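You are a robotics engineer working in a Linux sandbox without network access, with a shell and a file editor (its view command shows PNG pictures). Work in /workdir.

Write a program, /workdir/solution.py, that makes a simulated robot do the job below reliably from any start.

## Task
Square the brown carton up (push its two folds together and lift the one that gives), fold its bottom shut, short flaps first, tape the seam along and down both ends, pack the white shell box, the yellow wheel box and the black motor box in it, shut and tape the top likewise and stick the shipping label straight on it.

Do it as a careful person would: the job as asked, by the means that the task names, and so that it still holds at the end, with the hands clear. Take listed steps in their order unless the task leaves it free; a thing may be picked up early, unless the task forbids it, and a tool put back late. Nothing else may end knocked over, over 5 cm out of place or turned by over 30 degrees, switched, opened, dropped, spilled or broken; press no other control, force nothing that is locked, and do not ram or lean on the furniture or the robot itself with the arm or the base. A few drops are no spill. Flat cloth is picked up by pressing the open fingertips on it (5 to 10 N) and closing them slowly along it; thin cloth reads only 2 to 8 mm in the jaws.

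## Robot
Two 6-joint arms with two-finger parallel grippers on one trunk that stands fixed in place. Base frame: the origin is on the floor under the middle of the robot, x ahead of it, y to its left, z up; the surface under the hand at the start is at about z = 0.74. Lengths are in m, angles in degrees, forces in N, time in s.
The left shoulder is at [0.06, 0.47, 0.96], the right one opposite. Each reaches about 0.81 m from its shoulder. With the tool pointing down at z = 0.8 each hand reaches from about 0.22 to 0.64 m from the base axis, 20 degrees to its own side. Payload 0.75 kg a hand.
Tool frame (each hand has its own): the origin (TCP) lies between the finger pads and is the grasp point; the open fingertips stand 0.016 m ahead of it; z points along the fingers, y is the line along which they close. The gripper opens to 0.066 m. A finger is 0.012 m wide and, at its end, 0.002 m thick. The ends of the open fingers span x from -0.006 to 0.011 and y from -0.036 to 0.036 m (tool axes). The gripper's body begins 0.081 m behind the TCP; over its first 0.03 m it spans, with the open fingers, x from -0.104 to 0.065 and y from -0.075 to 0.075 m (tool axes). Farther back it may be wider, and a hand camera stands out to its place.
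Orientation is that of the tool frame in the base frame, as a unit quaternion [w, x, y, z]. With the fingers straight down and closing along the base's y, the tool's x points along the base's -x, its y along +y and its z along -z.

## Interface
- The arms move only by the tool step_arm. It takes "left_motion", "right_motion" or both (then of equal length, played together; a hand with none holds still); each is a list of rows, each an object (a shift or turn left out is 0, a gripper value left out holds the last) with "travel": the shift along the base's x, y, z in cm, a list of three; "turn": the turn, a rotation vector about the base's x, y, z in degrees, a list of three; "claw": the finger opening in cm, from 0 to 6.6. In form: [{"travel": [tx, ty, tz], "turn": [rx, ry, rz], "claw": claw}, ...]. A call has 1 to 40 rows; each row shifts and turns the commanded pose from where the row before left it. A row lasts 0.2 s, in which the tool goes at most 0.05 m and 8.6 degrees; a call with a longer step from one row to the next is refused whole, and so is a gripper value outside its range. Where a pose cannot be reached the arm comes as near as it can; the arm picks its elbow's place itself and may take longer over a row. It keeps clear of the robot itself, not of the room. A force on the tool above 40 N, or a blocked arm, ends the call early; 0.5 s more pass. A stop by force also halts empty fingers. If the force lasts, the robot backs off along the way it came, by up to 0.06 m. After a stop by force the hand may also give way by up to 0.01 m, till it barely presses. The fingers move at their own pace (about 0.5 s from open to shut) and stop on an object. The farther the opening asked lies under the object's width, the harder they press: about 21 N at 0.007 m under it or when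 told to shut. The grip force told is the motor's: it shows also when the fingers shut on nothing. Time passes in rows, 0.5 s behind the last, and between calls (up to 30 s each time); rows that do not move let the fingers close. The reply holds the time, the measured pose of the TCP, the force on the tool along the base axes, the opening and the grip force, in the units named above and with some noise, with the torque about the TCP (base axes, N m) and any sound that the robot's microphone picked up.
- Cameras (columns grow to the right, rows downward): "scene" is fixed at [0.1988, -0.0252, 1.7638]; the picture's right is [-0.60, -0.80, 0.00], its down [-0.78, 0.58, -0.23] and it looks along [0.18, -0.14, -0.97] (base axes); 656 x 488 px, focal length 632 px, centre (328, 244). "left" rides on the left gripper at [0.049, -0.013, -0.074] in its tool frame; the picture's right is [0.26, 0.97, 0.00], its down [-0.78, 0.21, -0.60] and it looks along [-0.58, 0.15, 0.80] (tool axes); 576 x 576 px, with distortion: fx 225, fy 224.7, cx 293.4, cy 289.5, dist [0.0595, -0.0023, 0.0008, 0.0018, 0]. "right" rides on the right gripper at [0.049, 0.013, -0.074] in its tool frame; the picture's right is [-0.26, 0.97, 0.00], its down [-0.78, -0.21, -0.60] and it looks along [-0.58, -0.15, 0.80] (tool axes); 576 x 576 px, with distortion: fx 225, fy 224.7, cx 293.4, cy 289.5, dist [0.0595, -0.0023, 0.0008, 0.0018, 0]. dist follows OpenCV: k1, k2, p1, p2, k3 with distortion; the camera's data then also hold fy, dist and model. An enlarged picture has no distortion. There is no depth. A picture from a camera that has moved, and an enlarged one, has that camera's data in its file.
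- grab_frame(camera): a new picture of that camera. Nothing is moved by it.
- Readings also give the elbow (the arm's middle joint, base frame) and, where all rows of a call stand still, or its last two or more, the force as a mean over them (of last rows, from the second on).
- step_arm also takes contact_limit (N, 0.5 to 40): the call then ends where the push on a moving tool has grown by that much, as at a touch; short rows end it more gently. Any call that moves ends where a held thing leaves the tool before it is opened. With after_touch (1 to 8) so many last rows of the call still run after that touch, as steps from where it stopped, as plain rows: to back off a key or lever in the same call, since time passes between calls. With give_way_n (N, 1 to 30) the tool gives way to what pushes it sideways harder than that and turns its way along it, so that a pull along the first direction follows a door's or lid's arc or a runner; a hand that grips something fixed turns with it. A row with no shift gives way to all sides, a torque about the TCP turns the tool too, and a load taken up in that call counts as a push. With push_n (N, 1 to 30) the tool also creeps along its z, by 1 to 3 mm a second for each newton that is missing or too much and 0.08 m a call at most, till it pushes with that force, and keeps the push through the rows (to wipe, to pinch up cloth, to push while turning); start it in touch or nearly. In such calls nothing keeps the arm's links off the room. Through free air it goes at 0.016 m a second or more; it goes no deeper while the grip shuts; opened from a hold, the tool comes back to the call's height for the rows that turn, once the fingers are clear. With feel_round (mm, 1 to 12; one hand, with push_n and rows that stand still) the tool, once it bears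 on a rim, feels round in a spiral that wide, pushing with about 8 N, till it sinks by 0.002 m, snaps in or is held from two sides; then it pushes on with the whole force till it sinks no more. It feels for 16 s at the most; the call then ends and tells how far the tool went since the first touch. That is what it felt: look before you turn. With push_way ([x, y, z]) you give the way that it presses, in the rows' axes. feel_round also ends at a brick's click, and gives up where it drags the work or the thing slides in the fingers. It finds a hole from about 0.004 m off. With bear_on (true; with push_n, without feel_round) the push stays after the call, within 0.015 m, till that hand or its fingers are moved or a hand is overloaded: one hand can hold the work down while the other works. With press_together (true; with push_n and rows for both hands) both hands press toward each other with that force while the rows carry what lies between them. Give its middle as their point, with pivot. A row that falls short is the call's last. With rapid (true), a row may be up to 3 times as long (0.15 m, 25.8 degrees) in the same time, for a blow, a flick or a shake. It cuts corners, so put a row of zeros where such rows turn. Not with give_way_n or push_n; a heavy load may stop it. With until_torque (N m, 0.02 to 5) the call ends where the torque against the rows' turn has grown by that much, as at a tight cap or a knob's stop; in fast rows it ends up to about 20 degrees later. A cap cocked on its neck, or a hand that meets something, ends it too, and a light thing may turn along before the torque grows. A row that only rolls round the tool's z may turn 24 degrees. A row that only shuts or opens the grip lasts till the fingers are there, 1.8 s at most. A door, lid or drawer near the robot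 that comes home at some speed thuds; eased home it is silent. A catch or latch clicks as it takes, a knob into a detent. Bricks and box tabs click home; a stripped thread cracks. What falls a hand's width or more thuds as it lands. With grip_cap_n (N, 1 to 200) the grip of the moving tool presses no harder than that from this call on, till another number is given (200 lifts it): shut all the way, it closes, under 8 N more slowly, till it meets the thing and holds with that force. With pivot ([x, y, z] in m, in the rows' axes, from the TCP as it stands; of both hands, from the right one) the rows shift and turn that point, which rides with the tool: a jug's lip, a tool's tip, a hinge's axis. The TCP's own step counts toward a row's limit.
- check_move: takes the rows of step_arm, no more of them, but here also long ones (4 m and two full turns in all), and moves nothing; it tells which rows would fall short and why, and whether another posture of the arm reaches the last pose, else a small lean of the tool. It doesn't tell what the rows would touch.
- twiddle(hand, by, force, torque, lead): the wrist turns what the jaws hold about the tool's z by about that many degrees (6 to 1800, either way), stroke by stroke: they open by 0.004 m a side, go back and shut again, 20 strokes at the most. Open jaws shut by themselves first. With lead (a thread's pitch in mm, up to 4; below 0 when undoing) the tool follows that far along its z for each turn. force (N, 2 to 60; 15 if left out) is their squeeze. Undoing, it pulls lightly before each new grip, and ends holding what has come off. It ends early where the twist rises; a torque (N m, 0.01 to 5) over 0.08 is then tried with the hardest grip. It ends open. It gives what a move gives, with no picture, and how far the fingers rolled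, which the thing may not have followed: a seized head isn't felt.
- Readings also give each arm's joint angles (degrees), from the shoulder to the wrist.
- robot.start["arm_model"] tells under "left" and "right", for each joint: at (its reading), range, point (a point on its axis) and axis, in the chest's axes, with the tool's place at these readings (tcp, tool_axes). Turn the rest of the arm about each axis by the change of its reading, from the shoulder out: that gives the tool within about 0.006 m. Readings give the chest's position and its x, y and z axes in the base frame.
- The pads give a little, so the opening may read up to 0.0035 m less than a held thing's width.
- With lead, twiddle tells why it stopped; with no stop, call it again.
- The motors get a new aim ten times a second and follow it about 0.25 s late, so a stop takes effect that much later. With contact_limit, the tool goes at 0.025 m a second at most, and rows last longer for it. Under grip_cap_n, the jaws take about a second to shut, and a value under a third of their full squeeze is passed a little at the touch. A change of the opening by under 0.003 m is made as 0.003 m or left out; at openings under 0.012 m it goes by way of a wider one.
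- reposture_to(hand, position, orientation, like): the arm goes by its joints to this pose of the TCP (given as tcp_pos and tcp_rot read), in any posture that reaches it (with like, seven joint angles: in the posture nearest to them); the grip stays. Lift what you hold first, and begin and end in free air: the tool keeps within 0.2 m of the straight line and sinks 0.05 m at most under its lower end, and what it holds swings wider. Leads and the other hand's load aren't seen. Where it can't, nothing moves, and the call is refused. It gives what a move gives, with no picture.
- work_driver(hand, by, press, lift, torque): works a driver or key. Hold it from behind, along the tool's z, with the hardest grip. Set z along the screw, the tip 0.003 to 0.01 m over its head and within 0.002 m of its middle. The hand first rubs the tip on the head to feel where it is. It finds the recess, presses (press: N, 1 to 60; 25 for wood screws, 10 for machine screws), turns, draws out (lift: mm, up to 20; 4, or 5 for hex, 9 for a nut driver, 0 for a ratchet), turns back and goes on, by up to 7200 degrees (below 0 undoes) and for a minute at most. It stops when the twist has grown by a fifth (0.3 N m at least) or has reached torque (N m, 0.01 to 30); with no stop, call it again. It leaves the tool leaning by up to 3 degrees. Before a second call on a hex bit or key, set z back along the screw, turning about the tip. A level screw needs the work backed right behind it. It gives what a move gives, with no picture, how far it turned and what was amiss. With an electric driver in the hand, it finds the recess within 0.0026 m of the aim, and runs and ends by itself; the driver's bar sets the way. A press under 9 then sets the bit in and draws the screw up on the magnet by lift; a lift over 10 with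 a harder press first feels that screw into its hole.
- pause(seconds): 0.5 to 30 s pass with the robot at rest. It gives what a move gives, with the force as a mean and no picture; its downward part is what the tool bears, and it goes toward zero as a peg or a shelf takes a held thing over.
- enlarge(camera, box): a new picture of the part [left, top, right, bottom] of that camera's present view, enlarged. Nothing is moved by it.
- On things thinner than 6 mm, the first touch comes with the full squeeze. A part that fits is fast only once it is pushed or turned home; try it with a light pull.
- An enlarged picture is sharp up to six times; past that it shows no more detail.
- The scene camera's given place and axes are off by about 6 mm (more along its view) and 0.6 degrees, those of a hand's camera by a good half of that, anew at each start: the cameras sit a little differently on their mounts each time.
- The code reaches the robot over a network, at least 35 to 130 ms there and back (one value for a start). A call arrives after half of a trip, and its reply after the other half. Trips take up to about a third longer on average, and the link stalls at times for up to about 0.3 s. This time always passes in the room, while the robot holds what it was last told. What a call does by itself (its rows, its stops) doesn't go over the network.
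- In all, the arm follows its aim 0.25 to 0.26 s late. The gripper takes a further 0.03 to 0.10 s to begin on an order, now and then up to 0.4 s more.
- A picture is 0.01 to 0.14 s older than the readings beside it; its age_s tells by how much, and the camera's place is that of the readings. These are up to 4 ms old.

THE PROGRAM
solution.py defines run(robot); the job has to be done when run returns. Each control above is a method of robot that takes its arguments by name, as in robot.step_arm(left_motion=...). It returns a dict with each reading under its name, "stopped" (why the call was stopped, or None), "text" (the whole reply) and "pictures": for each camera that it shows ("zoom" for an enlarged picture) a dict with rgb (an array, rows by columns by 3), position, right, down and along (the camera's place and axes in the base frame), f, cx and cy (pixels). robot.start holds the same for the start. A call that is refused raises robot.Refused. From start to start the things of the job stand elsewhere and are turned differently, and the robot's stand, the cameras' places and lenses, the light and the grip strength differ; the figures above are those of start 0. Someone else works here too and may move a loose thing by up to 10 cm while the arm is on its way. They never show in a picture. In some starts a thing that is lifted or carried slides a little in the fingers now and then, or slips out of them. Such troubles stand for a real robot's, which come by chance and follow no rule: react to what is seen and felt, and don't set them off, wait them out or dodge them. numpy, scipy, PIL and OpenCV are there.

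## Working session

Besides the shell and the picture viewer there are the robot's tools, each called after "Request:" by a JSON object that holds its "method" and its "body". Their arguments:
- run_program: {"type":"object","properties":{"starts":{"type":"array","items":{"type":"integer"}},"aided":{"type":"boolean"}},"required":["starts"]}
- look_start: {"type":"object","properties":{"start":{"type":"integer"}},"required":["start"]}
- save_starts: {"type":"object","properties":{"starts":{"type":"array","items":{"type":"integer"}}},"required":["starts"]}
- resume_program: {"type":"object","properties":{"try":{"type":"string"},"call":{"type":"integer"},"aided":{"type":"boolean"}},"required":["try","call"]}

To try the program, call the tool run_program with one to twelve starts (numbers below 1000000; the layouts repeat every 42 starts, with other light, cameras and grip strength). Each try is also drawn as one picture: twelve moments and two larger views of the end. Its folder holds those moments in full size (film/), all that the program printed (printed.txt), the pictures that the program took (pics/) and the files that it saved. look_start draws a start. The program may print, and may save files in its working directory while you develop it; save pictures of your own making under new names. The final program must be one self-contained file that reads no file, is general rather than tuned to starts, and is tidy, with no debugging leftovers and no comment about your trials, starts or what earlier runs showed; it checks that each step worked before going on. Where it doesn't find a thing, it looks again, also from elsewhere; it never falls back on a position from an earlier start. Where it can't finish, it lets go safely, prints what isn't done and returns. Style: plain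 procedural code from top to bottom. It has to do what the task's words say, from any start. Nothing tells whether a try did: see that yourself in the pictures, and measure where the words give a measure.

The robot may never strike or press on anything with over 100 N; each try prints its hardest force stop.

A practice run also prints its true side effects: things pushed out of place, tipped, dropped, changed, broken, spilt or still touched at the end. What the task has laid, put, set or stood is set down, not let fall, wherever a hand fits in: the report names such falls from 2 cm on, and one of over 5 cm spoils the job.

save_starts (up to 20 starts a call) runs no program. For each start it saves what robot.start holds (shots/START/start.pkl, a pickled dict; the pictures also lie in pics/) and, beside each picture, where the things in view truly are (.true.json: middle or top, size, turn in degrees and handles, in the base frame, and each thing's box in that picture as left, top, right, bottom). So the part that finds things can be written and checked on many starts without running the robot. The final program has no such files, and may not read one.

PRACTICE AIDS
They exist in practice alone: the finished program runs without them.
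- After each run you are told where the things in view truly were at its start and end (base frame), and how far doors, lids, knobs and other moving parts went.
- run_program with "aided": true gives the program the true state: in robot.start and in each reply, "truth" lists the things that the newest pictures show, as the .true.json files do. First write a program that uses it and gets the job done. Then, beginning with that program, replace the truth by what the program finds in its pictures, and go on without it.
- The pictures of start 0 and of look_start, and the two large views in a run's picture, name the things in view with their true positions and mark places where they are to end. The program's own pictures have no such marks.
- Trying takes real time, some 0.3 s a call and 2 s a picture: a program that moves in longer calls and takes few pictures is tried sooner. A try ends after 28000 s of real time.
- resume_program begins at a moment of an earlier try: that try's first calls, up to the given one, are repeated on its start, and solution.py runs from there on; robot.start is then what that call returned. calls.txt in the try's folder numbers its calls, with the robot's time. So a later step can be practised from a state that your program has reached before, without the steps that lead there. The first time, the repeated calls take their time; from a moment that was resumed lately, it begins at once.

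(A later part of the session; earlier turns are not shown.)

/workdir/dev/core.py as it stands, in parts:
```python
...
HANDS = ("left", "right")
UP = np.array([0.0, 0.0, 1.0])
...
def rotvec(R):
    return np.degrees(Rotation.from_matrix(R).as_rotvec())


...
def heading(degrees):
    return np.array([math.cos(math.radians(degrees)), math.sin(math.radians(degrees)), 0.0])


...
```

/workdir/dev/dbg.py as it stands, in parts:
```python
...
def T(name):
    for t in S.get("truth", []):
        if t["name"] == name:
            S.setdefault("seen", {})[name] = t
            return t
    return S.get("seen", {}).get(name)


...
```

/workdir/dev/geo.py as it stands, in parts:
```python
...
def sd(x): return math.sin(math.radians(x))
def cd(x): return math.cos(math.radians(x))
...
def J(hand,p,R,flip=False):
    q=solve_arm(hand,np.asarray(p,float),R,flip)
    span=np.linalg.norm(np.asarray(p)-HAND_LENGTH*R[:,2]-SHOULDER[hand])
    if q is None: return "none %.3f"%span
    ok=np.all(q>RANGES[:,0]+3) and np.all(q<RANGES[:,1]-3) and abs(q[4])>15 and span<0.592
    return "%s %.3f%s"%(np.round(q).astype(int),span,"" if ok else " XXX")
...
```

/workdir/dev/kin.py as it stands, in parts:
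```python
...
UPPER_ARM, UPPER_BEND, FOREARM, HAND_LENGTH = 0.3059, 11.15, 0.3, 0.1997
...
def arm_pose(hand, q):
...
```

```bash
cd /workdir; cat runs/050*/printed.txt | cut -c1-200; cat dev/v.sh dev/mk.sh dev/tools.py dev/geo.py dev/dry.py
```

```text
restored 047 call 169
135,-45  roll [134   0 -49] phi 55 pry -2.8 piv -5.5 e [  0   4 -13] F [ 2  0 -8] Tz -0.17 o=21.6 m=0.390,-0.108 -37
135,-45  roll [135   1 -47] phi 55 pry -3.1 piv -5.1 e [  0   4 -12] F [ 0  1 -9] Tz -0.19 o=21.6 m=0.390,-0.108 -37
  !! call 172 heard: rip
124,-45  roll [124  -2 -46] phi 54 pry -3.4 piv -5.0 e [12 -3 -9] F [11  5 -8] Tz -0.59 o=21.6 m=0.390,-0.108 -37
124,-45  roll [124  -2 -47] phi 53 pry -3.7 piv -4.9 e [16 -7 -7] F [14  5 -8] Tz -0.77 o=21.6 m=0.390,-0.108 -37
124,-45  roll [123  -4 -53] phi 50 pry -6.1 piv -5.6 e [18 -8 -7] F [15  5 -8] Tz -0.88 o=22.3 m=0.390,-0.108 -37
## MARK pressed call 174 t=248.8
124,-30  roll [125  -1 -46] phi 47 pry -8.5 piv -5.9 e [ 11  -2 -11] F [  4   0 -10] Tz -0.80 o=22.7 m=0.390,-0.107 -37
  !! call 176 heard: rip
124,-12  roll [126  -1 -15] phi 46 pry -8.6 piv -6.1 e [ 10   0 -12] F [ 4 -1 -9] Tz -0.59 o=22.7 m=0.390,-0.107 -37
124,2    roll [111  20  15] phi 45 pry -5.2 piv -0.2 e [  4   5 -12] F [ 1  0 -8] Tz -0.14 o=22.1 m=0.390,-0.107 -37
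## MARK up call 177 t=252.8
122,7    roll [108  13  14] phi 33 pry -3.8 piv 2.1 e [ 4  4 -3] F [ 6  4 -2] Tz 0.26 o=21.6 m=0.390,-0.107 -37
  !! call 179 heard: rip
118,11   roll [126   1  -6] phi 11 pry -3.9 piv 2.5 e [  5   4 -10] F [ 7  5 -6] Tz -0.22 o=21.6 m=0.390,-0.107 -37
112,13   roll [121   3   5] phi -8 pry -3.8 piv 3.9 e [ 4  5 -8] F [ 5  5 -5] Tz 0.08 o=21.6 m=0.390,-0.107 -37
  !! call 181 heard: rip
80,13    roll [89  4 14] phi -15 pry -4.7 piv 4.7 e [4 5 1] F [3 6 0] Tz -0.05 o=21.6 m=0.390,-0.107 -37
30,13    roll [33 -2 14] phi -15 pry -5.3 piv 5.0 e [2 2 0] F [ 3  6 -1] Tz -0.02 o=21.6 m=0.390,-0.107 -37
## MARK top call 182 t=261.6
  !! call 183 heard: rip
l off     l e=[ 3 -1 -4] F=[-1  1 -4] r e=[2 1 0] F=[ 6  3 -2] | c=0.345,-0.165,0.866 y=-37 t=90 lw=90 lb=90 rb=90 fb=90 bb=90
l on      l e=[ 8 -6  1] F=[ 3 -3 17] r e=[2 1 0] F=[ 5  3 -1] | c=0.347,-0.170,0.866 y=-37 t=90 lw=90 lb=90 rb=90 fb=90 bb=90
-30,13   roll [-40   3  14] phi -19 pry -4.5 piv 6.7 e [ 4  4 -6] F [ 1  7 -5] Tz 0.19 o=21.6 m=0.392,-0.112 -37
  !! call 187 heard: snap
-80,13   roll [-87   4  20] phi -19 pry -4.6 piv 6.9 e [ 4  4 -3] F [ 2 -5 -4] Tz 0.19 o=21.6 m=0.392,-0.112 -37
-110,13  roll [-117    5   21] phi -19 pry -4.5 piv 7.6 e [ 2  5 -4] F [ 2 -5 -4] Tz 0.16 o=21.6 m=0.392,-0.112 -37
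## MARK end call 188 t=269.7
-116,11  roll [-116    5   32] phi -37 pry -3.6 piv 9.3 e [ 4  3 -3] F [ 3 -5 -5] Tz 0.26 o=21.6 m=0.392,-0.112 -37
-120,7   roll [-124    8   34] phi -62 pry -3.2 piv 11.1 e [ 7  3 -2] F [ 5 -4 -3] Tz 0.30 o=21.6 m=0.392,-0.112 -37
-122,1   roll [-135    3   24] phi -82 pry -2.8 piv 11.5 e [ 5  3 -1] F [ 5 -4 -1] Tz 0.31 o=21.6 m=0.392,-0.112 -37
-122,-25 roll [-137    5  -19] phi -86 pry -2.5 piv 11.8 e [6 3 0] F [ 4 -4 -1] Tz 0.29 o=21.6 m=0.392,-0.112 -37
-122,-50 roll [-138    4  -48] phi -86 pry -2.4 piv 12.3 e [5 2 1] F [ 3 -3 -2] Tz 0.36 o=21.6 m=0.392,-0.112 -37
## MARK down call 193 t=279.4
-122,-50 roll [-142   -2  -59] phi -67 pry -2.3 piv 11.6 e [ 6  2 -9] F [-4  4 -9] Tz 0.27 o=21.6 m=0.392,-0.112 -37
-122,-50 roll [-141   -2  -52] phi -52 pry -2.6 piv 10.6 e [ 5  2 -8] F [-4  4 -8] Tz 0.27 o=21.6 m=0.392,-0.112 -37
-122,-50 roll [-141   -1  -51] phi -42 pry -2.5 piv 10.0 e [ 4  2 -7] F [-5  6 -8] Tz 0.27 o=21.6 m=0.392,-0.112 -37
-122,-50 roll [-137    0  -54] phi -33 pry -3.2 piv 9.2 e [ 4  2 -9] F [-3  6 -8] Tz 0.28 o=21.6 m=0.392,-0.112 -37
## MARK tipped call 198 t=286.3
## END call 199
#!/bin/bash
# v.sh RUN cols scale  sel...   sel: -N = Nth picture from the end of pics/, fNN = film frame
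cd /workdir; d=$(ls -d runs/$1_*); cols=$2; sc=$3; shift 3; fs=()
for s in "$@"; do
 if [[ $s == f* ]]; then fs+=($(ls $d/film/${s:1}_*.png)); elif [[ $s == -* ]]; then fs+=($(ls $d/pics/*.png | sort -V | tail -n ${s:1} | head -1)); else fs+=($(ls $d/pics/$s*.png)); fi
done
python3 dev/sheet.py dev/out/a.png $cols $sc "${fs[@]}"
#!/bin/bash
# usage: mk.sh parts...   -> solution.py
cd /workdir; out=solution.py; : > $out
for p in "$@"; do cat dev/$p.py >> $out; echo >> $out; done
python3 -c "import ast;ast.parse(open('/workdir/solution.py').read())"
import sys, json, glob, pickle, os
sys.path.insert(0,'/workdir/dev')
from core import *
from sheet import sheet
np.set_printoptions(precision=4, suppress=True, linewidth=200)
def load(path):
    d=json.load(open(path.replace('.png','.json')))
    pic={k:(np.array(v) if isinstance(v,list) else v) for k,v in d.items()}
    pic['rgb']=cv2.imread(path)[...,::-1].copy()
    return pic
def ortho(pic,x0,x1,y0,y1,z,res=0.001,grid=0.0):
    # up = +x, left = +y
    xs=np.arange(x1,x0,-res); ys=np.arange(y1,y0,-res)
    P=np.stack(np.broadcast_arrays(xs[:,None],ys[None,:],z),-1)
    uv=project(pic,P).astype(np.float32)
    im=cv2.remap(np.ascontiguousarray(pic['rgb'][...,::-1]),uv[...,0]-0.5,uv[...,1]-0.5,cv2.INTER_LINEAR)
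    if grid:
        o=im.copy()
        for x in np.arange(np.ceil(x0/grid)*grid,x1,grid):
            r=int(round((x1-x)/res)); cv2.line(o,(0,r),(im.shape[1],r),(255,0,0),1); cv2.putText(im,'%.2f'%x,(2,r-2),0,0.35,(0,0,0),1);cv2.putText(o,'%.2f'%x,(2,r-2),0,0.35,(0,0,0),1)
        for y in np.arange(np.ceil(y0/grid)*grid,y1,grid):
            c=int(round((y1-y)/res)); cv2.line(o,(c,0),(c,im.shape[0]),(255,0,0),1); cv2.putText(im,'%.2f'%y,(c+2,10),0,0.35,(0,0,0),1);cv2.putText(o,'%.2f'%y,(c+2,10),0,0.35,(0,0,0),1)
        im=cv2.addWeighted(im,0.7,o,0.3,0)
    return im
def truth(s):
    T={}
    for c in ['scene','left','right']:
        for t in json.load(open(f'/workdir/shots/{s}/pics/000_{c}.true.json'))['things']: T[t['name']]=t
    return T
def start(s): return pickle.load(open(f'/workdir/shots/{s}/start.pkl','rb'))
# offline geometry: hand point cloud, boxes, clearances
import sys; sys.path.insert(0,'/workdir/dev')
for _f in ("core","kin","close"): exec(open('/workdir/dev/%s.py'%_f).read())
np.set_printoptions(precision=3, suppress=True, linewidth=200)
def sd(x): return math.sin(math.radians(x))
def cd(x): return math.cos(math.radians(x))
def boxpts(lo,hi,step=0.005):
    ax=[np.linspace(l,h,max(2,int((h-l)/step)+1)) for l,h in zip(lo,hi)]
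    G=np.stack(np.meshgrid(*ax,indexing='ij'),-1).reshape(-1,3)
    return G[np.any((G==np.array(lo))|(G==np.array(hi)),1)]
def hand_parts(hand,width):
    parts={}
    for s,n in((1,'f+'),(-1,'f-')):
        tip=[];body=[]
        for b in np.arange(0,0.0881,0.004):
            k=min(b/0.06,1); hw=0.006+0.021*k; yo=width/2+0.002+0.022*k; yi=width/2+(0 if b<0.028 else min(0.012,(b-0.028)*0.35))
            for x in np.linspace(-hw,hw,7):
                for y in (yi,(yi+yo)/2,yo): (tip if b<0.013 else body).append([x+0.002*(1-k),s*y,0.016-b])
        parts['t'+n[1]]=np.array(tip); parts[n]=np.array(body)
    parts['rail']=boxpts([-.018,-.077,-.097],[.018,.077,-.072])
    cy=0.013 if hand=='right' else -0.013
    parts['cam']=boxpts([.046,cy-.013,-.088],[.072,cy+.013,-.064])
    parts['mount']=np.vstack([boxpts([-.105,-.023,-.15],[-.06,.023,-.102]),boxpts([-.06,-.02,-.15],[-.03,.02,-.125])])
    parts['body']=boxpts([-.035,-.04,-.22],[.03,.04,-.097],0.008)
    return parts
def sdist(P,box):
    c,A,h=box; d=np.abs((P-c)@A)-h
    return np.linalg.norm(np.maximum(d,0),axis=1)+np.minimum(d.max(1),0)
def carton_boxes(C,X,ang,height=0.101):
    """ang: dict flap -> angle; flaps 'n','f' (short at -X,+X), 'l','r' (long at +Y,-Y)"""
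    Y=np.cross(UP,X); B={}
    for n,o,t,dist,half,L in(('n',-X,Y,.108,.068,.069),('f',X,Y,.108,.068,.069),('l',Y,X,.072,.108,.076),('r',-Y,X,.072,.108,.076)):
        B['W'+n]=(C+o*dist-UP*height/2,np.column_stack([t,o,UP]),np.array([half+.003,.00175,height/2]))
        a=ang.get(n,0); d=UP*cd(a)-o*sd(a)
        B['F'+n]=(C+o*dist+d*L/2,np.column_stack([t,np.cross(d,t),d]),np.array([half,.00175,L/2]))
    B['table']=(np.array([.5,0,.64]),np.eye(3),np.array([1,1,.1]))
    B['plat']=(np.array([-.02,0,.80]),np.eye(3),np.array([.2,.6,.03]))
    return B
def clear(hand,p,R,width,B,lim=0.012):
    out=[]
    for n,Pts in hand_parts(hand,width).items():
        W=p+Pts@R.T
        for bn,b in B.items():
            d=sdist(W,b).min()
            if d<lim: out.append("%s/%s=%.0f"%(n,bn,d*1000))
    return " ".join(out)
def J(hand,p,R,flip=False):
    q=solve_arm(hand,np.asarray(p,float),R,flip)
    span=np.linalg.norm(np.asarray(p)-HAND_LENGTH*R[:,2]-SHOULDER[hand])
    if q is None: return "none %.3f"%span
    ok=np.all(q>RANGES[:,0]+3) and np.all(q<RANGES[:,1]-3) and abs(q[4])>15 and span<0.592
    return "%s %.3f%s"%(np.round(q).astype(int),span,"" if ok else " XXX")
def hands_gap(a,wa,b,wb):
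    from scipy.spatial import cKDTree
    A=np.vstack(list(hand_parts('left',wa).values()))@a[1].T+a[0]; Bp=np.vstack(list(hand_parts('right',wb).values()))@b[1].T+b[0]
    return cKDTree(A).query(Bp)[0].min()
# dry run of dev/x.py: checks the reach of every waypoint.   usage: dry.py cx cy bearing
import sys
src=open('/workdir/solution.py').read()
exec(src)
cx,cy,brg=[float(v) for v in sys.argv[1:4]]
def follow(ways,speed=0,spin=0,claw=None,**o):
    import inspect
    ln=[f.lineno for f in inspect.stack() if f.function=="body" or f.function.startswith("x_")]
    for h,W in ways.items():
        at=S["aim"][h]; bad=None; q0=solve_arm(h,*at,flipped(h))
        for w in W:
            for s in (.25,.5,.75,1):
                p,R=between(at,(np.asarray(w[0],float),w[1]),s); q=solve_arm(h,p,R,flipped(h))
                span=np.linalg.norm(p-HAND_LENGTH*R[:,2]-SHOULDER[h])
                if q is None or span>0.592: bad="span %.3f"%span
                elif np.any(q<RANGES[:,0]+3) or np.any(q>RANGES[:,1]-3) or abs(q[4])<12 or (q0 is not None and np.abs(q-q0).max()>100): bad="q %s"%q.round()
                q0=q
            at=(np.asarray(w[0],float),w[1])
        S["aim"][h]=at
        if bad: print("line",ln[0]-src[:src.index("RESUME=")].count("\n"),h,bad)
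def flipped(h): return S.get('flip',{}).get(h,False)
def nop(*a,**k): pass
def lead(w,**o): follow(w)
S["robot"]=type("R",(),{"pause":nop})()
settle=st=mark=picture=grip=claws=show=carton_state=zoom_at=nop
def reposture(h,p,R,flip=False):
    S.setdefault('flip',{})[h]=flip; S['aim'][h]=(np.array(p),R); print('reposture',h,solve_arm(h,np.array(p),R,flip).round())
gs=gl=joints=nop
def gun_lying(): return np.array([0.298,-0.428,0.769]),heading(7)
def sync(h,p,R): S["aim"][h]=(np.array(p),R)
def tube():
    X=heading(brg); return np.array([cx,cy,0]),X,np.cross(UP,X),90
S.update(aim={"left":(np.array([.33,.16,1.07]),slant(-50,40)),"right":(np.array([.33,-.26,1.07]),DOWN)},trim={h:np.zeros(3) for h in HANDS})
body()
```

View /workdir/start0/pics/000_scene.png

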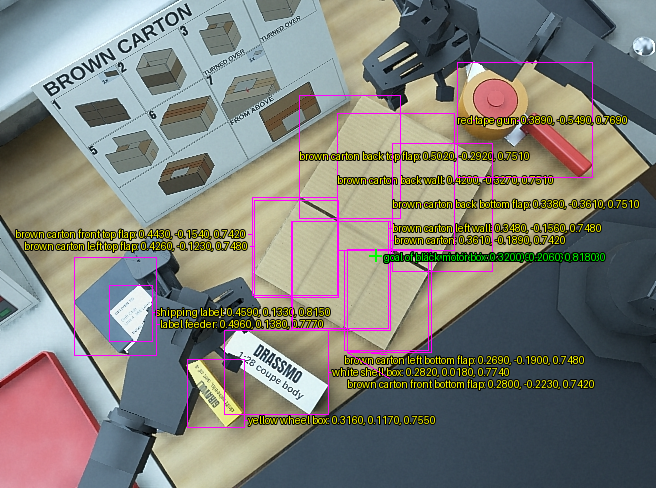

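```bash
cd /workdir; cat > dev/t.py <<'EOF'
exec(open('/workdir/dev/geo.py').read())
def gunpose(rim,X,x,h,phi,y=0.0,away=False):
    Y=np.cross(UP,X); u=-(sd(phi)*X+cd(phi)*UP); v=np.cross(-Y,u)
    s=-1 if away else 1
    return rim+x*X+h*UP+y*Y-0.1884*u+0.033*v+0.009*Y,np.column_stack([s*u,np.cross(Y,s*u),Y])
path=[(0.135,-0.045,55),(0.124,0,50),(0.112,0.013,20),(0.08,0.013,0),(0.03,0.013,-10),(-0.03,.013,-10),(-0.11,0.013,-15),(-0.12,0.005,-50),(-0.122,-0.05,-70),(-0.122,-0.05,-35)]
for c,b in (((0.39,-0.11),-37),((0.39,-0.11),-15),((0.39,-0.11),-60),((0.39,-0.11),-90)):
  for z in (0.917,0.841):
    print(c,b,z)
    for x,h,phi in path:
        p,R=gunpose(np.array([*c,z]),heading(b),x,h,phi,away=True)
        print("  ",x,h,phi,"| flip",J("right",p,R,True),"| unflip",J("right",p,R,False))
EOF
python3 dev/t.py | head -70
```

```text
(0.39, -0.11) -37 0.917
   0.135 -0.045 55 | flip [  3  40  92 -61 -61 -84] 0.462 | unflip [  3  40  92 119  61  96] 0.462
   0.124 0 50 | flip [  4  31  95 -63 -58 -84] 0.451 | unflip [  4  31  95 117  58  96] 0.451
   0.112 0.013 20 | flip [  12   13  105  -61  -48 -110] 0.413 | unflip [ 12  13 105 119  48  70] 0.413
   0.08 0.013 0 | flip [  25    2  116  -49  -39 -138] 0.371 | unflip [ 25   2 116 131  39  42] 0.371
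   0.03 0.013 -10 | flip [  38   -3  122  -29  -31 -165] 0.345 | unflip [ 38  -3 122 151  31  15] 0.345
   -0.03 0.013 -10 | flip [ 50  -5 124  -7 -29 176] 0.337 XXX | unflip [ 50  -5 124 173  29  -4] 0.337 XXX
   -0.11 0.013 -15 | flip [ 68  -3 122  30 -32 139] 0.346 | unflip [  68   -3  122 -150   32  -41] 0.346
   -0.12 0.005 -50 | flip [ 87  10 116  48 -48  93] 0.371 | unflip [  87   10  116 -132   48  -87] 0.371
   -0.122 -0.05 -70 | flip [ 92  28 113  46 -61  83] 0.381 | unflip [  92   28  113 -134   61  -97] 0.381
   -0.122 -0.05 -35 | flip [ 81  11 122  38 -50 118] 0.344 | unflip [  81   11  122 -142   50  -62] 0.344
(0.39, -0.11) -37 0.841
   0.135 -0.045 55 | flip [  3  50  90 -58 -66 -92] 0.469 | unflip [  3  50  90 122  66  88] 0.469
   0.124 0 50 | flip [  4  40  96 -58 -63 -94] 0.448 | unflip [  4  40  96 122  63  86] 0.448
   0.112 0.013 20 | flip [  12   21  110  -53  -55 -123] 0.394 | unflip [ 12  21 110 127  55  57] 0.394
   0.08 0.013 0 | flip [  25   11  122  -39  -49 -152] 0.346 | unflip [ 25  11 122 141  49  28] 0.346
   0.03 0.013 -10 | flip [  38    6  128  -21  -46 -175] 0.317 XXX | unflip [ 38   6 128 159  46   5] 0.317
   -0.03 0.013 -10 | flip [ 50   4 130  -5 -44 173] 0.308 XXX | unflip [ 50   4 130 175  44  -7] 0.308 XXX
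   -0.11 0.013 -15 | flip [ 68   6 128  21 -46 150] 0.318 | unflip [  68    6  128 -159   46  -30] 0.318
   -0.12 0.005 -50 | flip [ 87  20 119  41 -57 105] 0.356 | unflip [  87   20  119 -139   57  -75] 0.356
   -0.122 -0.05 -70 | flip [ 92  40 111  43 -68  91] 0.388 | unflip [  92   40  111 -137   68  -89] 0.388
   -0.122 -0.05 -35 | flip [ 81  22 124  32 -61 128] 0.334 | unflip [  81   22  124 -148   61  -52] 0.334
(0.39, -0.11) -15 0.917
   0.135 -0.045 55 | flip [  9  65  40 -83 -67 -52] 0.586 | unflip [  9  65  40  97  67 128] 0.586
   0.124 0 50 | flip [ 10  54  50 -83 -66 -56] 0.572 | unflip [ 10  54  50  97  66 124] 0.572
   0.112 0.013 20 | flip [ 14  32  75 -81 -62 -89] 0.515 | unflip [14 32 75 99 62 91] 0.515
   0.08 0.013 0 | flip [  21   16   96  -75  -57 -117] 0.446 | unflip [ 21  16  96 105  57  63] 0.446
   0.03 0.013 -10 | flip [  29    5  112  -67  -52 -134] 0.387 | unflip [ 29   5 112 113  52  46] 0.387
   -0.03 0.013 -10 | flip [  36   -2  120  -60  -47 -140] 0.351 | unflip [ 36  -2 120 120  47  40] 0.351
   -0.11 0.013 -15 | flip [  53  -11  130  -40  -36 -161] 0.307 | unflip [ 53 -11 130 140  36  19] 0.307
   -0.12 0.005 -50 | flip [ 79  -8 139   6 -41 125] 0.266 | unflip [  79   -8  139 -174   41  -55] 0.266 XXX
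   -0.122 -0.05 -70 | flip [ 89  14 142  16 -67 104] 0.250 | unflip [  89   14  142 -164   67  -76] 0.250
   -0.122 -0.05 -35 | flip [ 70  -3 141  -7 -48 150] 0.256 | unflip [ 70  -3 141 173  48 -30] 0.256 XXX
(0.39, -0.11) -15 0.841
   0.135 -0.045 55 | flip [  9  75  36 -81 -67 -57] 0.592 XXX | unflip [  9  75  36  99  67 123] 0.592 XXX
   0.124 0 50 | flip [ 10  62  51 -80 -67 -65] 0.570 | unflip [ 10  62  51 100  67 115] 0.570
   0.112 0.013 20 | flip [  14   38   80  -75  -64 -101] 0.500 | unflip [ 14  38  80 105  64  79] 0.500
   0.08 0.013 0 | flip [  21   23  102  -68  -61 -131] 0.425 | unflip [ 21  23 102 112  61  49] 0.425
   0.03 0.013 -10 | flip [  29   13  118  -58  -58 -150] 0.362 | unflip [ 29  13 118 122  58  30] 0.362
   -0.03 0.013 -10 | flip [  36    7  127  -50  -56 -156] 0.323 | unflip [ 36   7 127 130  56  24] 0.323
   -0.11 0.013 -15 | flip [  53   -1  137  -29  -50 -175] 0.275 XXX | unflip [ 53  -1 137 151  50   5] 0.275
   -0.12 0.005 -50 | flip [ 79   6 143   5 -60 128] 0.245 | unflip [  79    6  143 -175   60  -52] 0.245 XXX
   -0.122 -0.05 -70 | flip [ 89  32 140  15 -82 108] 0.261 | unflip [  89   32  140 -165   82  -72] 0.261
   -0.122 -0.05 -35 | flip [ 70  13 144  -6 -67 147] 0.244 | unflip [ 70  13 144 174  67 -33] 0.244 XXX
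(0.39, -0.11) -60 0.917
   0.135 -0.045 55 | flip [   0   23  128  -34  -65 -109] 0.319 | unflip [  0  23 128 146  65  71] 0.319
   0.124 0 50 | flip [   3   11  129  -34  -55 -109] 0.314 | unflip [  3  11 129 146  55  71] 0.314
   0.112 0.013 20 | flip [  18   -5  129  -21  -36 -142] 0.313 | unflip [ 18  -5 129 159  36  38] 0.313
   0.08 0.013 0 | flip [ 37  -8 128  14 -30 168] 0.319 | unflip [  37   -8  128 -166   30  -12] 0.319
   0.03 0.013 -10 | flip [ 53  -5 123  42 -36 134] 0.340 | unflip [  53   -5  123 -138   36  -46] 0.340
   -0.03 0.013 -10 | flip [ 63   0 117  54 -42 124] 0.365 | unflip [  63    0  117 -126   42  -56] 0.365
   -0.11 0.013 -15 | flip [ 75  11 103  68 -50 108] 0.420 | unflip [  75   11  103 -112   50  -72] 0.420
   -0.12 0.005 -50 | flip [ 85  30  83  74 -58  68] 0.489 | unflip [  85   30   83 -106   58 -112] 0.489
   -0.122 -0.05 -70 | flip [ 88  47  75  71 -63  56] 0.514 | unflip [  88   47   75 -109   63 -124] 0.514
   -0.122 -0.05 -35 | flip [ 82  27  95  67 -58  93] 0.452 | unflip [  82   27   95 -113   58  -87] 0.452
(0.39, -0.11) -60 0.841
   0.135 -0.045 55 | flip [   0   37  125  -32  -75 -116] 0.330 | unflip [  0  37 125 148  75  64] 0.330
   0.124 0 50 | flip [   3   25  129  -30  -67 -118] 0.311 | unflip [  3  25 129 150  67  62] 0.311
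   0.112 0.013 20 | flip [  18    6  134  -16  -52 -150] 0.288 | unflip [ 18   6 134 164  52  30] 0.288
   0.08 0.013 0 | flip [ 37   2 134  10 -46 173] 0.289 XXX | unflip [  37    2  134 -170   46   -7] 0.289
   0.03 0.013 -10 | flip [ 53   5 129  31 -49 148] 0.311 | unflip [  53    5  129 -149   49  -32] 0.311
   -0.03 0.013 -10 | flip [ 63   9 123  44 -52 139] 0.338 | unflip [  63    9  123 -136   52  -41] 0.338
   -0.11 0.013 -15 | flip [ 75  18 109  59 -56 122] 0.397 | unflip [  75   18  109 -121   56  -58] 0.397
   -0.12 0.005 -50 | flip [ 85  38  87  68 -62  80] 0.478 | unflip [  85   38   87 -112   62 -100] 0.478
   -0.122 -0.05 -70 | flip [ 88  56  73  68 -66  64] 0.520 | unflip [  88   56   73 -112   66 -116] 0.520
   -0.122 -0.05 -35 | flip [ 82  36  97  62 -63 105] 0.445 | unflip [  82   36   97 -118   63  -75] 0.445
(0.39, -0.11) -90 0.917
   0.135 -0.045 55 | flip [  20    8  163   21  -81 -128] 0.149 | unflip [  20    8  163 -159   81   52] 0.149
   0.124 0 50 | flip [  27  -12  160   31  -61 -146] 0.165 | unflip [  27  -12  160 -149   61   34] 0.165
   0.112 0.013 20 | flip [ 48 -19 143  63 -56 152] 0.247 | unflip [  48  -19  143 -117   56  -28] 0.247Exception ignored on flushing sys.stdout:
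BrokenPipeError: [Errno 32] Broken pipe
```

```bash
cd /workdir; ls runs | tr '\n' ' '; ls runs/032*; ls runs/050*; sed -n 1,30p runs/050*/texts.txt | cut -c1-200; cat dev/ident.py
```

```text
004_start0 005_start0 006_start0 007_start0 008_start0 009_start0 010_start0 011_start20 012_start20 013_start31 014_start31 015_start31 016_start31 017_start31 018_start31 019_start31 020_start31 021_start31 022_start31 023_start31 024_start31 025_start31 026_start31 027_start31 028_start31 029_start31 030_start31 031_start31 032_start16 032_start31 032_start5 033_start31 034_start31 035_start31 036_start31 037_start31 038_start31 039_start31 040_start31 041_start31 042_start31 043_start31 044_start31 045_start31 046_start31 047_start31 048_start31 049_start31 050_start31 runs/032_start16:
aims.pkl
calls.txt
film
film.png
ident.pkl
pics
printed.txt
solution.py
texts.txt

runs/032_start31:
aims.pkl
calls.txt
film
film.png
ident.pkl
pics
printed.txt
solution.py
texts.txt

runs/032_start5:
aims.pkl
calls.txt
film
film.png
ident.pkl
pics
printed.txt
solution.py
texts.txt
aims.pkl
calls.txt
film
film.png
pics
printed.txt
solution.py
texts.txt
--- 169 grab_frame
taken
--- 170 step_arm
t: 245.3
left_tcp_pos: [0.3564, -0.0627, 0.9327]
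left_tcp_rot: [0.299, 0.637, 0.664, -0.253]
left_ft_force: [0.0, 0.3, 19.0]
left_torque: [-0.07, -0.25, 0.0]
left_opening: 0.0657
left_gripper_force: 0.1
left_joint angles: [54.2, 30.7, 0.0, 82.2, 42.0, 32.3, -62.5]
left_elbow: [0.18, 0.304, 1.188]
right_tcp_pos: [0.6567, -0.2897, 0.961]
right_tcp_rot: [0.395, 0.029, 0.716, 0.575]
right_ft_force: [1.4, -1.3, -7.6]
right_torque: [0.06, -0.26, 0.1]
right_opening: 0.0216
right_gripper_force: 33.2
right_joint angles: [2.4, 40.5, 0.0, 87.2, -64.8, -58.9, 103.6]
right_elbow: [0.3001, -0.46, 1.15]
right joints allow a turn about the tool's z of: [70.0, -280.0]
chest position: [-0.0003, 0.0001, 0.9602]
chest axes: [[1.0, 0.0, 0.0002], [0.0, 1.0, 0.0], [-0.0002, 0.0, 1.0]]
stops so far: 1, the hardest at 42 N
--- 171 step_arm
t: 246.1
left_tcp_pos: [0.3564, -0.0626, 0.9327]
left_tcp_rot: [0.299, 0.637, 0.664, -0.253]
left_ft_force: [-0.5, 0.1, 20.2]
left_torque: [-0.12, -0.29, -0.01]
import pickle,sys
exec(open('dev/core.py').read()); exec(open('dev/kin.py').read())
np.set_printoptions(precision=2,suppress=True,linewidth=200)
from scipy.optimize import least_squares
def grav(h,q):
    f=math.radians(90-q[1]-q[2]); u=math.radians(90-UPPER_BEND-q[1]); p,R=arm_pose(h,q)
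    side=1 if h=="right" else -1
    return np.array([math.cos(u),math.cos(f),R[:,2]@heading(side*q[0])])
for s in (31,5,16):
  log=pickle.load(open('runs/032_start%d/ident.pkl'%s,'rb'))
  for h in HANDS:
    Q=np.array([solve_arm(h,*r[h][2]) for r in log]); G=np.array([grav(h,q) for q in Q]); k=np.arange(len(log))%9
    def model(x,g=1):
        QC=np.array([solve_arm(h,r[h][0][0]+x[:3]/1000,r[h][0][1]@from_rotvec(x[3:6])) for r in log])
        f=x[6:12]; X=QC.copy()
        for i in range(1,len(QC)): X[i]=np.clip(X[i-1],QC[i]-f,QC[i]+f)
        X[:,1]+=g*(x[12]*G[:,0]+x[13]*G[:,1]+x[14]*G[:,2]); X[:,2]+=g*(x[15]*G[:,1]+x[16]*G[:,2]); X[:,4]+=g*x[17]*G[:,2]
        return X
    m=(k>0)
    for g in (0,1):
        r=least_squares(lambda x:np.r_[(model(x,g)-Q)[m].ravel(),0.01*x[12:]],np.r_[np.zeros(6),.2,.9,.45,.27,.27,.17,np.zeros(6)])
        X=model(r.x,g); dp=np.array([arm_pose(h,a)[0]-arm_pose(h,b)[0] for a,b in zip(X,Q)])[m]*1000
        print(s,h,r.x[:6],r.x[6:12],r.x[12:]*g,"res",(X-Q)[m].std(0),"mm",dp.std(0))
```

```bash
cd /workdir; cat > dev/logs.py <<'EOF'
import re,glob,json
exec(open('/workdir/dev/geo.py').read())
def parse(run):
    d=glob.glob('/workdir/runs/%s*'%run)[0]; out=[]
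    for blk in open(d+'/texts.txt').read().split('--- ')[1:]:
        L=blk.splitlines(); n,name=L[0].split(); r={'n':int(n),'name':name,'odd':[]}
        for l in L[1:]:
            if ': ' in l:
                k,v=l.split(': ',1)
                try: r[k]=json.loads(v)
                except Exception: r['odd'].append(l)
        if 't' in r: out.append(r)
    return out
def jac(hand,q):
    p,R=arm_pose(hand,q); Jm=np.zeros((6,6))
    for j in range(6):
        d=np.zeros(6); d[j]=1e-3; p2,R2=arm_pose(hand,q+d)
        Jm[:,j]=np.r_[p2-p,np.radians(rotvec(R2@R.T))]/math.radians(1e-3)
    return Jm
def q6(r,h): return np.array(r[h+'_joint angles'])[[0,1,3,4,5,6]]
def tau(r,h): return jac(h,q6(r,h)).T@np.r_[r[h+'_ft_force'],r[h+'_torque']]
EOF
cat > dev/t.py <<'EOF'
exec(open('/workdir/dev/logs.py').read())
np.set_printoptions(precision=2, suppress=True, linewidth=200)
for s in ('032_start31','032_start5','032_start16'):
  R=parse(s)
  for h in HANDS:
    Q=np.array([q6(r,h) for r in R]); Tq=np.array([tau(r,h) for r in R]); dQ=np.diff(Q,axis=0); Tq=Tq[1:]
    print(s,h)
    for sg in (1,-1):
        print("  ",sg,np.array([Tq[sg*dQ[:,j]>0.4,j].mean() for j in range(6)]),np.array([Tq[sg*dQ[:,j]>0.4,j].std() for j in range(6)]))
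EOF
python3 dev/t.py
```

```text
032_start31 left
   1 [-0.06 -0.11 -1.62  0.01  0.02 -0.01] [0.44 0.67 0.8  0.35 0.92 0.03]
   -1 [ 0.06  0.52  1.67  0.02 -0.1   0.01] [0.32 0.85 0.88 0.23 0.88 0.03]
032_start31 right
   1 [-0.12 -0.27 -1.12 -0.08 -0.19 -0.01] [0.24 0.52 0.68 0.24 0.74 0.03]
   -1 [0.02 0.43 1.39 0.07 0.09 0.02] [0.34 0.58 0.46 0.19 0.69 0.03]
032_start5 left
   1 [-0.03 -0.12 -1.54 -0.01  0.01 -0.01] [0.5  0.69 0.72 0.31 0.84 0.03]
   -1 [-0.    0.57  1.6   0.02 -0.15  0.01] [0.32 0.75 0.84 0.22 0.88 0.03]
032_start5 right
   1 [-0.07 -0.31 -1.14 -0.07 -0.18 -0.01] [0.22 0.59 0.71 0.2  0.77 0.03]
   -1 [0.08 0.42 1.37 0.09 0.04 0.01] [0.34 0.54 0.5  0.2  0.68 0.03]
032_start16 left
   1 [-0.08 -0.11 -1.34 -0.   -0.04 -0.01] [0.49 0.63 0.65 0.29 0.8  0.03]
   -1 [ 0.1   0.59  1.44  0.03 -0.13  0.01] [0.28 0.68 0.8  0.23 0.81 0.03]
032_start16 right
   1 [-0.1  -0.24 -1.37 -0.08 -0.16 -0.01] [0.32 0.64 0.78 0.3  0.84 0.02]
   -1 [0.09 0.44 1.81 0.07 0.1  0.02] [0.28 0.72 0.49 0.22 0.77 0.03]
```

```bash
cd /workdir; cat > dev/t.py <<'EOF'
exec(open('/workdir/dev/logs.py').read())
np.set_printoptions(precision=2, suppress=True, linewidth=200)
R=parse('032_start31'); h='right'
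Q=np.array([q6(r,h) for r in R]); dQ=np.diff(Q,axis=0)
for i in range(1,24):
    r=R[i]; Jm=jac(h,Q[i]); F=np.array(r[h+'_ft_force']); Tq=np.array(r[h+'_torque'])
    print(np.round(dQ[i-1],0).astype(int),"F",F,"T",Tq,"JvF",Jm[:3].T@F,"JwT",Jm[3:].T@Tq)
EOF
python3 dev/t.py
```

```text
[-4 -4 -3 -4 -4  3] F [ 0.7  0.  -2.6] T [ 0.    0.13 -0.01] JvF [-0.08  0.81  0.77 -0.07  0.03  0.  ] JwT [-0.01  0.12  0.12  0.05  0.12  0.03]
[ 3 -4  3 -3 -4  3] F [5.1 0.8 2.2] T [-0.01  0.16  0.04] JvF [-0.37 -0.28 -1.94 -0.22 -1.09  0.  ] JwT [ 0.04  0.15  0.15  0.05  0.15 -0.02]
[-1  1 -1  1  2  3] F [-3.8 -1.6 -1.2] T [ 0.05 -0.16 -0.03] JvF [-0.    0.05  1.36 -0.02  0.85  0.  ] JwT [-0.03 -0.17 -0.17 -0.01 -0.17  0.02]
[-1  0 -1  1  1  1] F [-0.5  0.3 -2.9] T [ 0.03 -0.14  0.  ] JvF [ 0.14  0.81  1.15  0.06  0.28 -0.  ] JwT [ 0.   -0.14 -0.14 -0.02 -0.14 -0.01]
[0 0 0 0 0 1] F [3.5 0.6 1. ] T [ 0.03 -0.15  0.01] JvF [-0.23 -0.02 -1.12 -0.11 -0.72  0.  ] JwT [ 0.01 -0.15 -0.15 -0.03 -0.15 -0.02]
[ 3  2  3 -3  3  2] F [1.1 0.5 1.7] T [ 0.14 -0.12  0.02] JvF [ 0.   -0.4  -0.88  0.   -0.31  0.  ] JwT [ 0.02 -0.17 -0.17  0.07 -0.17 -0.  ]
[ 3  3  3  2 -3 -3] F [0.  0.1 3.4] T [-0.1   0.14  0.03] JvF [ 0.02 -0.9  -1.1   0.04 -0.12  0.  ] JwT [ 0.03  0.17  0.17 -0.03  0.17 -0.03]
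[0 0 0 0 0 0] F [-0.7 -0.3  1.8] T [-0.07  0.09 -0.02] JvF [ 0.02 -0.49 -0.36  0.02  0.09  0.  ] JwT [-0.02  0.11  0.11 -0.01  0.11  0.02]
[  4   2 -13   8  18 -34] F [-2.2 -2.2 -1.9] T [ 0.05 -0.13 -0.05] JvF [-0.09  0.27  1.27 -0.23  0.62  0.  ] JwT [-0.05 -0.14 -0.14 -0.02 -0.14  0.02]
[ 4 -2 -5  4 -3  4] F [ 1.  -0.1 -2.3] T [-0.12  0.11  0.01] JvF [-0.23  0.75  0.65 -0.24 -0.06  0.  ] JwT [ 0.01  0.16  0.16 -0.04  0.16  0.02]
[-4 -4  4  4  3 -4] F [3.6 4.  1.3] T [ 0.04 -0.18 -0.09] JvF [ 0.09  0.28 -1.34  0.37 -1.04  0.  ] JwT [-0.09 -0.18 -0.18 -0.06 -0.19  0.02]
[-2 -2 -2 -2  2 -2] F [-0.8  0.4 -3.5] T [ 0.14 -0.08 -0.06] JvF [ 0.21  0.81  1.26 -0.06  0.24  0.  ] JwT [-0.06 -0.14 -0.14  0.08 -0.15  0.03]
[ 1 -1  1 -1  0 -1] F [4.2 1.6 2.5] T [ 0.1  -0.07 -0.05] JvF [-0.4  -0.01 -1.54 -0.01 -0.97  0.  ] JwT [-0.05 -0.11 -0.11  0.05 -0.12  0.03]
[0 0 0 0 0 0] F [1.9 1.8 2.1] T [-0.04 -0.07 -0.03] JvF [ 0.02 -0.17 -1.11  0.23 -0.57  0.  ] JwT [-0.03 -0.04 -0.04 -0.07 -0.05  0.  ]
[-3 -2  3  2  3 -3] F [3.2 2.5 2.5] T [ 0.01 -0.15 -0.05] JvF [-0.08 -0.05 -1.45  0.3  -0.85  0.  ] JwT [-0.05 -0.14 -0.14 -0.06 -0.15 -0.01]
[-4 -3  3 -2  3  2] F [4.1 2.7 1.8] T [ 0.11 -0.14 -0.03] JvF [-0.1   0.21 -1.36  0.26 -0.99  0.  ] JwT [-0.03 -0.17 -0.17  0.05 -0.17 -0.02]
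[0 0 0 0 0 0] F [3.8 1.8 1.7] T [ 0.08 -0.07  0.03] JvF [-0.2   0.16 -1.23  0.12 -0.86  0.  ] JwT [ 0.03 -0.1  -0.1   0.05 -0.08 -0.05]
[ 37  19   4 -22 -40 100] F [-1.  -3.4 -1.3] T [-0.18  0.1   0.01] JvF [-0.34  0.34  1.42 -0.1   0.74  0.  ] JwT [ 0.01  0.21  0.21 -0.01  0.2  -0.03]
[ 4  4  3  3 -4  5] F [0.6 0.1 2.7] T [-0.2   0.05  0.03] JvF [-0.16 -0.9  -1.01 -0.09 -0.23  0.  ] JwT [ 0.03  0.2   0.2  -0.05  0.2  -0.05]
[-4 -2  4 -3 -4 -5] F [2.3 5.2 0.2] T [-0.1   0.08 -0.04] JvF [ 0.27 -0.16 -1.89  0.05 -1.08  0.  ] JwT [-0.04  0.13  0.13  0.03  0.13  0.04]
[ 1  0  2  2  1 -2] F [1.3 0.5 1.3] T [ 0.14 -0.1   0.02] JvF [-0.26 -0.43 -0.78 -0.14 -0.27  0.  ] JwT [ 0.02 -0.17 -0.17 -0.03 -0.17 -0.02]
[ 1  1  1 -1  1  1] F [-0.1 -0.4  1.6] T [ 0.16 -0.03  0.03] JvF [-0.03 -0.45 -0.35 -0.03  0.    0.  ] JwT [ 0.03 -0.16 -0.16  0.03 -0.16 -0.01]
[0 0 0 0 1 0] F [-0.1  1.3  2.7] T [ 0.17 -0.05 -0.02] JvF [ 0.22 -0.83 -1.19  0.06 -0.34 -0.  ] JwT [-0.02 -0.17 -0.17  0.04 -0.17  0.04]
```

```bash
cd /workdir; cat > dev/t.py <<'EOF'
exec(open('/workdir/dev/logs.py').read())
np.set_printoptions(precision=2, suppress=True, linewidth=200)
def jw(h,q):
    Jm=jac(h,q); p,R=arm_pose(h,q)
    return (Jm[:3,:3]-np.cross(Jm[3:,:3].T,HAND_LENGTH*R[:,2]).T), Jm[3:,3:]
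for s in ('032_start31','032_start5','032_start16'):
  R=parse(s)
  for h in HANDS:
    Q=np.array([q6(r,h) for r in R]); dQ=np.diff(Q,axis=0); Tq=[]
    for q,r in zip(Q[1:],R[1:]):
        A,B=jw(h,q); Tq.append(np.r_[A.T@r[h+'_ft_force'],B.T@r[h+'_torque']])
    Tq=np.array(Tq)
    print(s,h)
    for sg in (1,-1):
        print("  ",sg,np.array([Tq[sg*dQ[:,j]>0.4,j].mean() for j in range(6)]),np.array([Tq[sg*dQ[:,j]>0.4,j].std() for j in range(6)]))
EOF
python3 dev/t.py
```

```text
032_start31 left
   1 [-0.11 -0.63 -0.83 -0.04 -0.15 -0.01] [0.15 0.23 0.44 0.04 0.03 0.03]
   -1 [0.12 1.02 1.04 0.03 0.13 0.01] [0.15 0.41 0.4  0.03 0.06 0.03]
032_start31 right
   1 [-0.11 -0.54 -0.6  -0.04 -0.16 -0.01] [0.14 0.21 0.32 0.02 0.03 0.03]
   -1 [0.1  0.94 0.86 0.04 0.15 0.02] [0.16 0.45 0.19 0.02 0.09 0.03]
032_start5 left
   1 [-0.07 -0.6  -0.77 -0.04 -0.16 -0.01] [0.17 0.22 0.4  0.03 0.02 0.03]
   -1 [0.07 0.99 1.   0.04 0.15 0.01] [0.17 0.37 0.41 0.03 0.04 0.03]
032_start5 right
   1 [-0.08 -0.61 -0.63 -0.04 -0.15 -0.01] [0.14 0.24 0.36 0.02 0.02 0.03]
   -1 [0.14 0.9  0.85 0.04 0.14 0.01] [0.15 0.53 0.21 0.02 0.08 0.03]
032_start16 left
   1 [-0.11 -0.57 -0.65 -0.05 -0.15 -0.01] [0.21 0.21 0.39 0.02 0.02 0.03]
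   -1 [0.15 1.09 0.91 0.03 0.14 0.01] [0.13 0.37 0.35 0.03 0.04 0.03]
032_start16 right
   1 [-0.11 -0.53 -0.79 -0.05 -0.19 -0.01] [0.14 0.26 0.35 0.03 0.02 0.02]
   -1 [0.14 0.96 1.14 0.04 0.17 0.02] [0.13 0.46 0.22 0.03 0.1  0.03]
```

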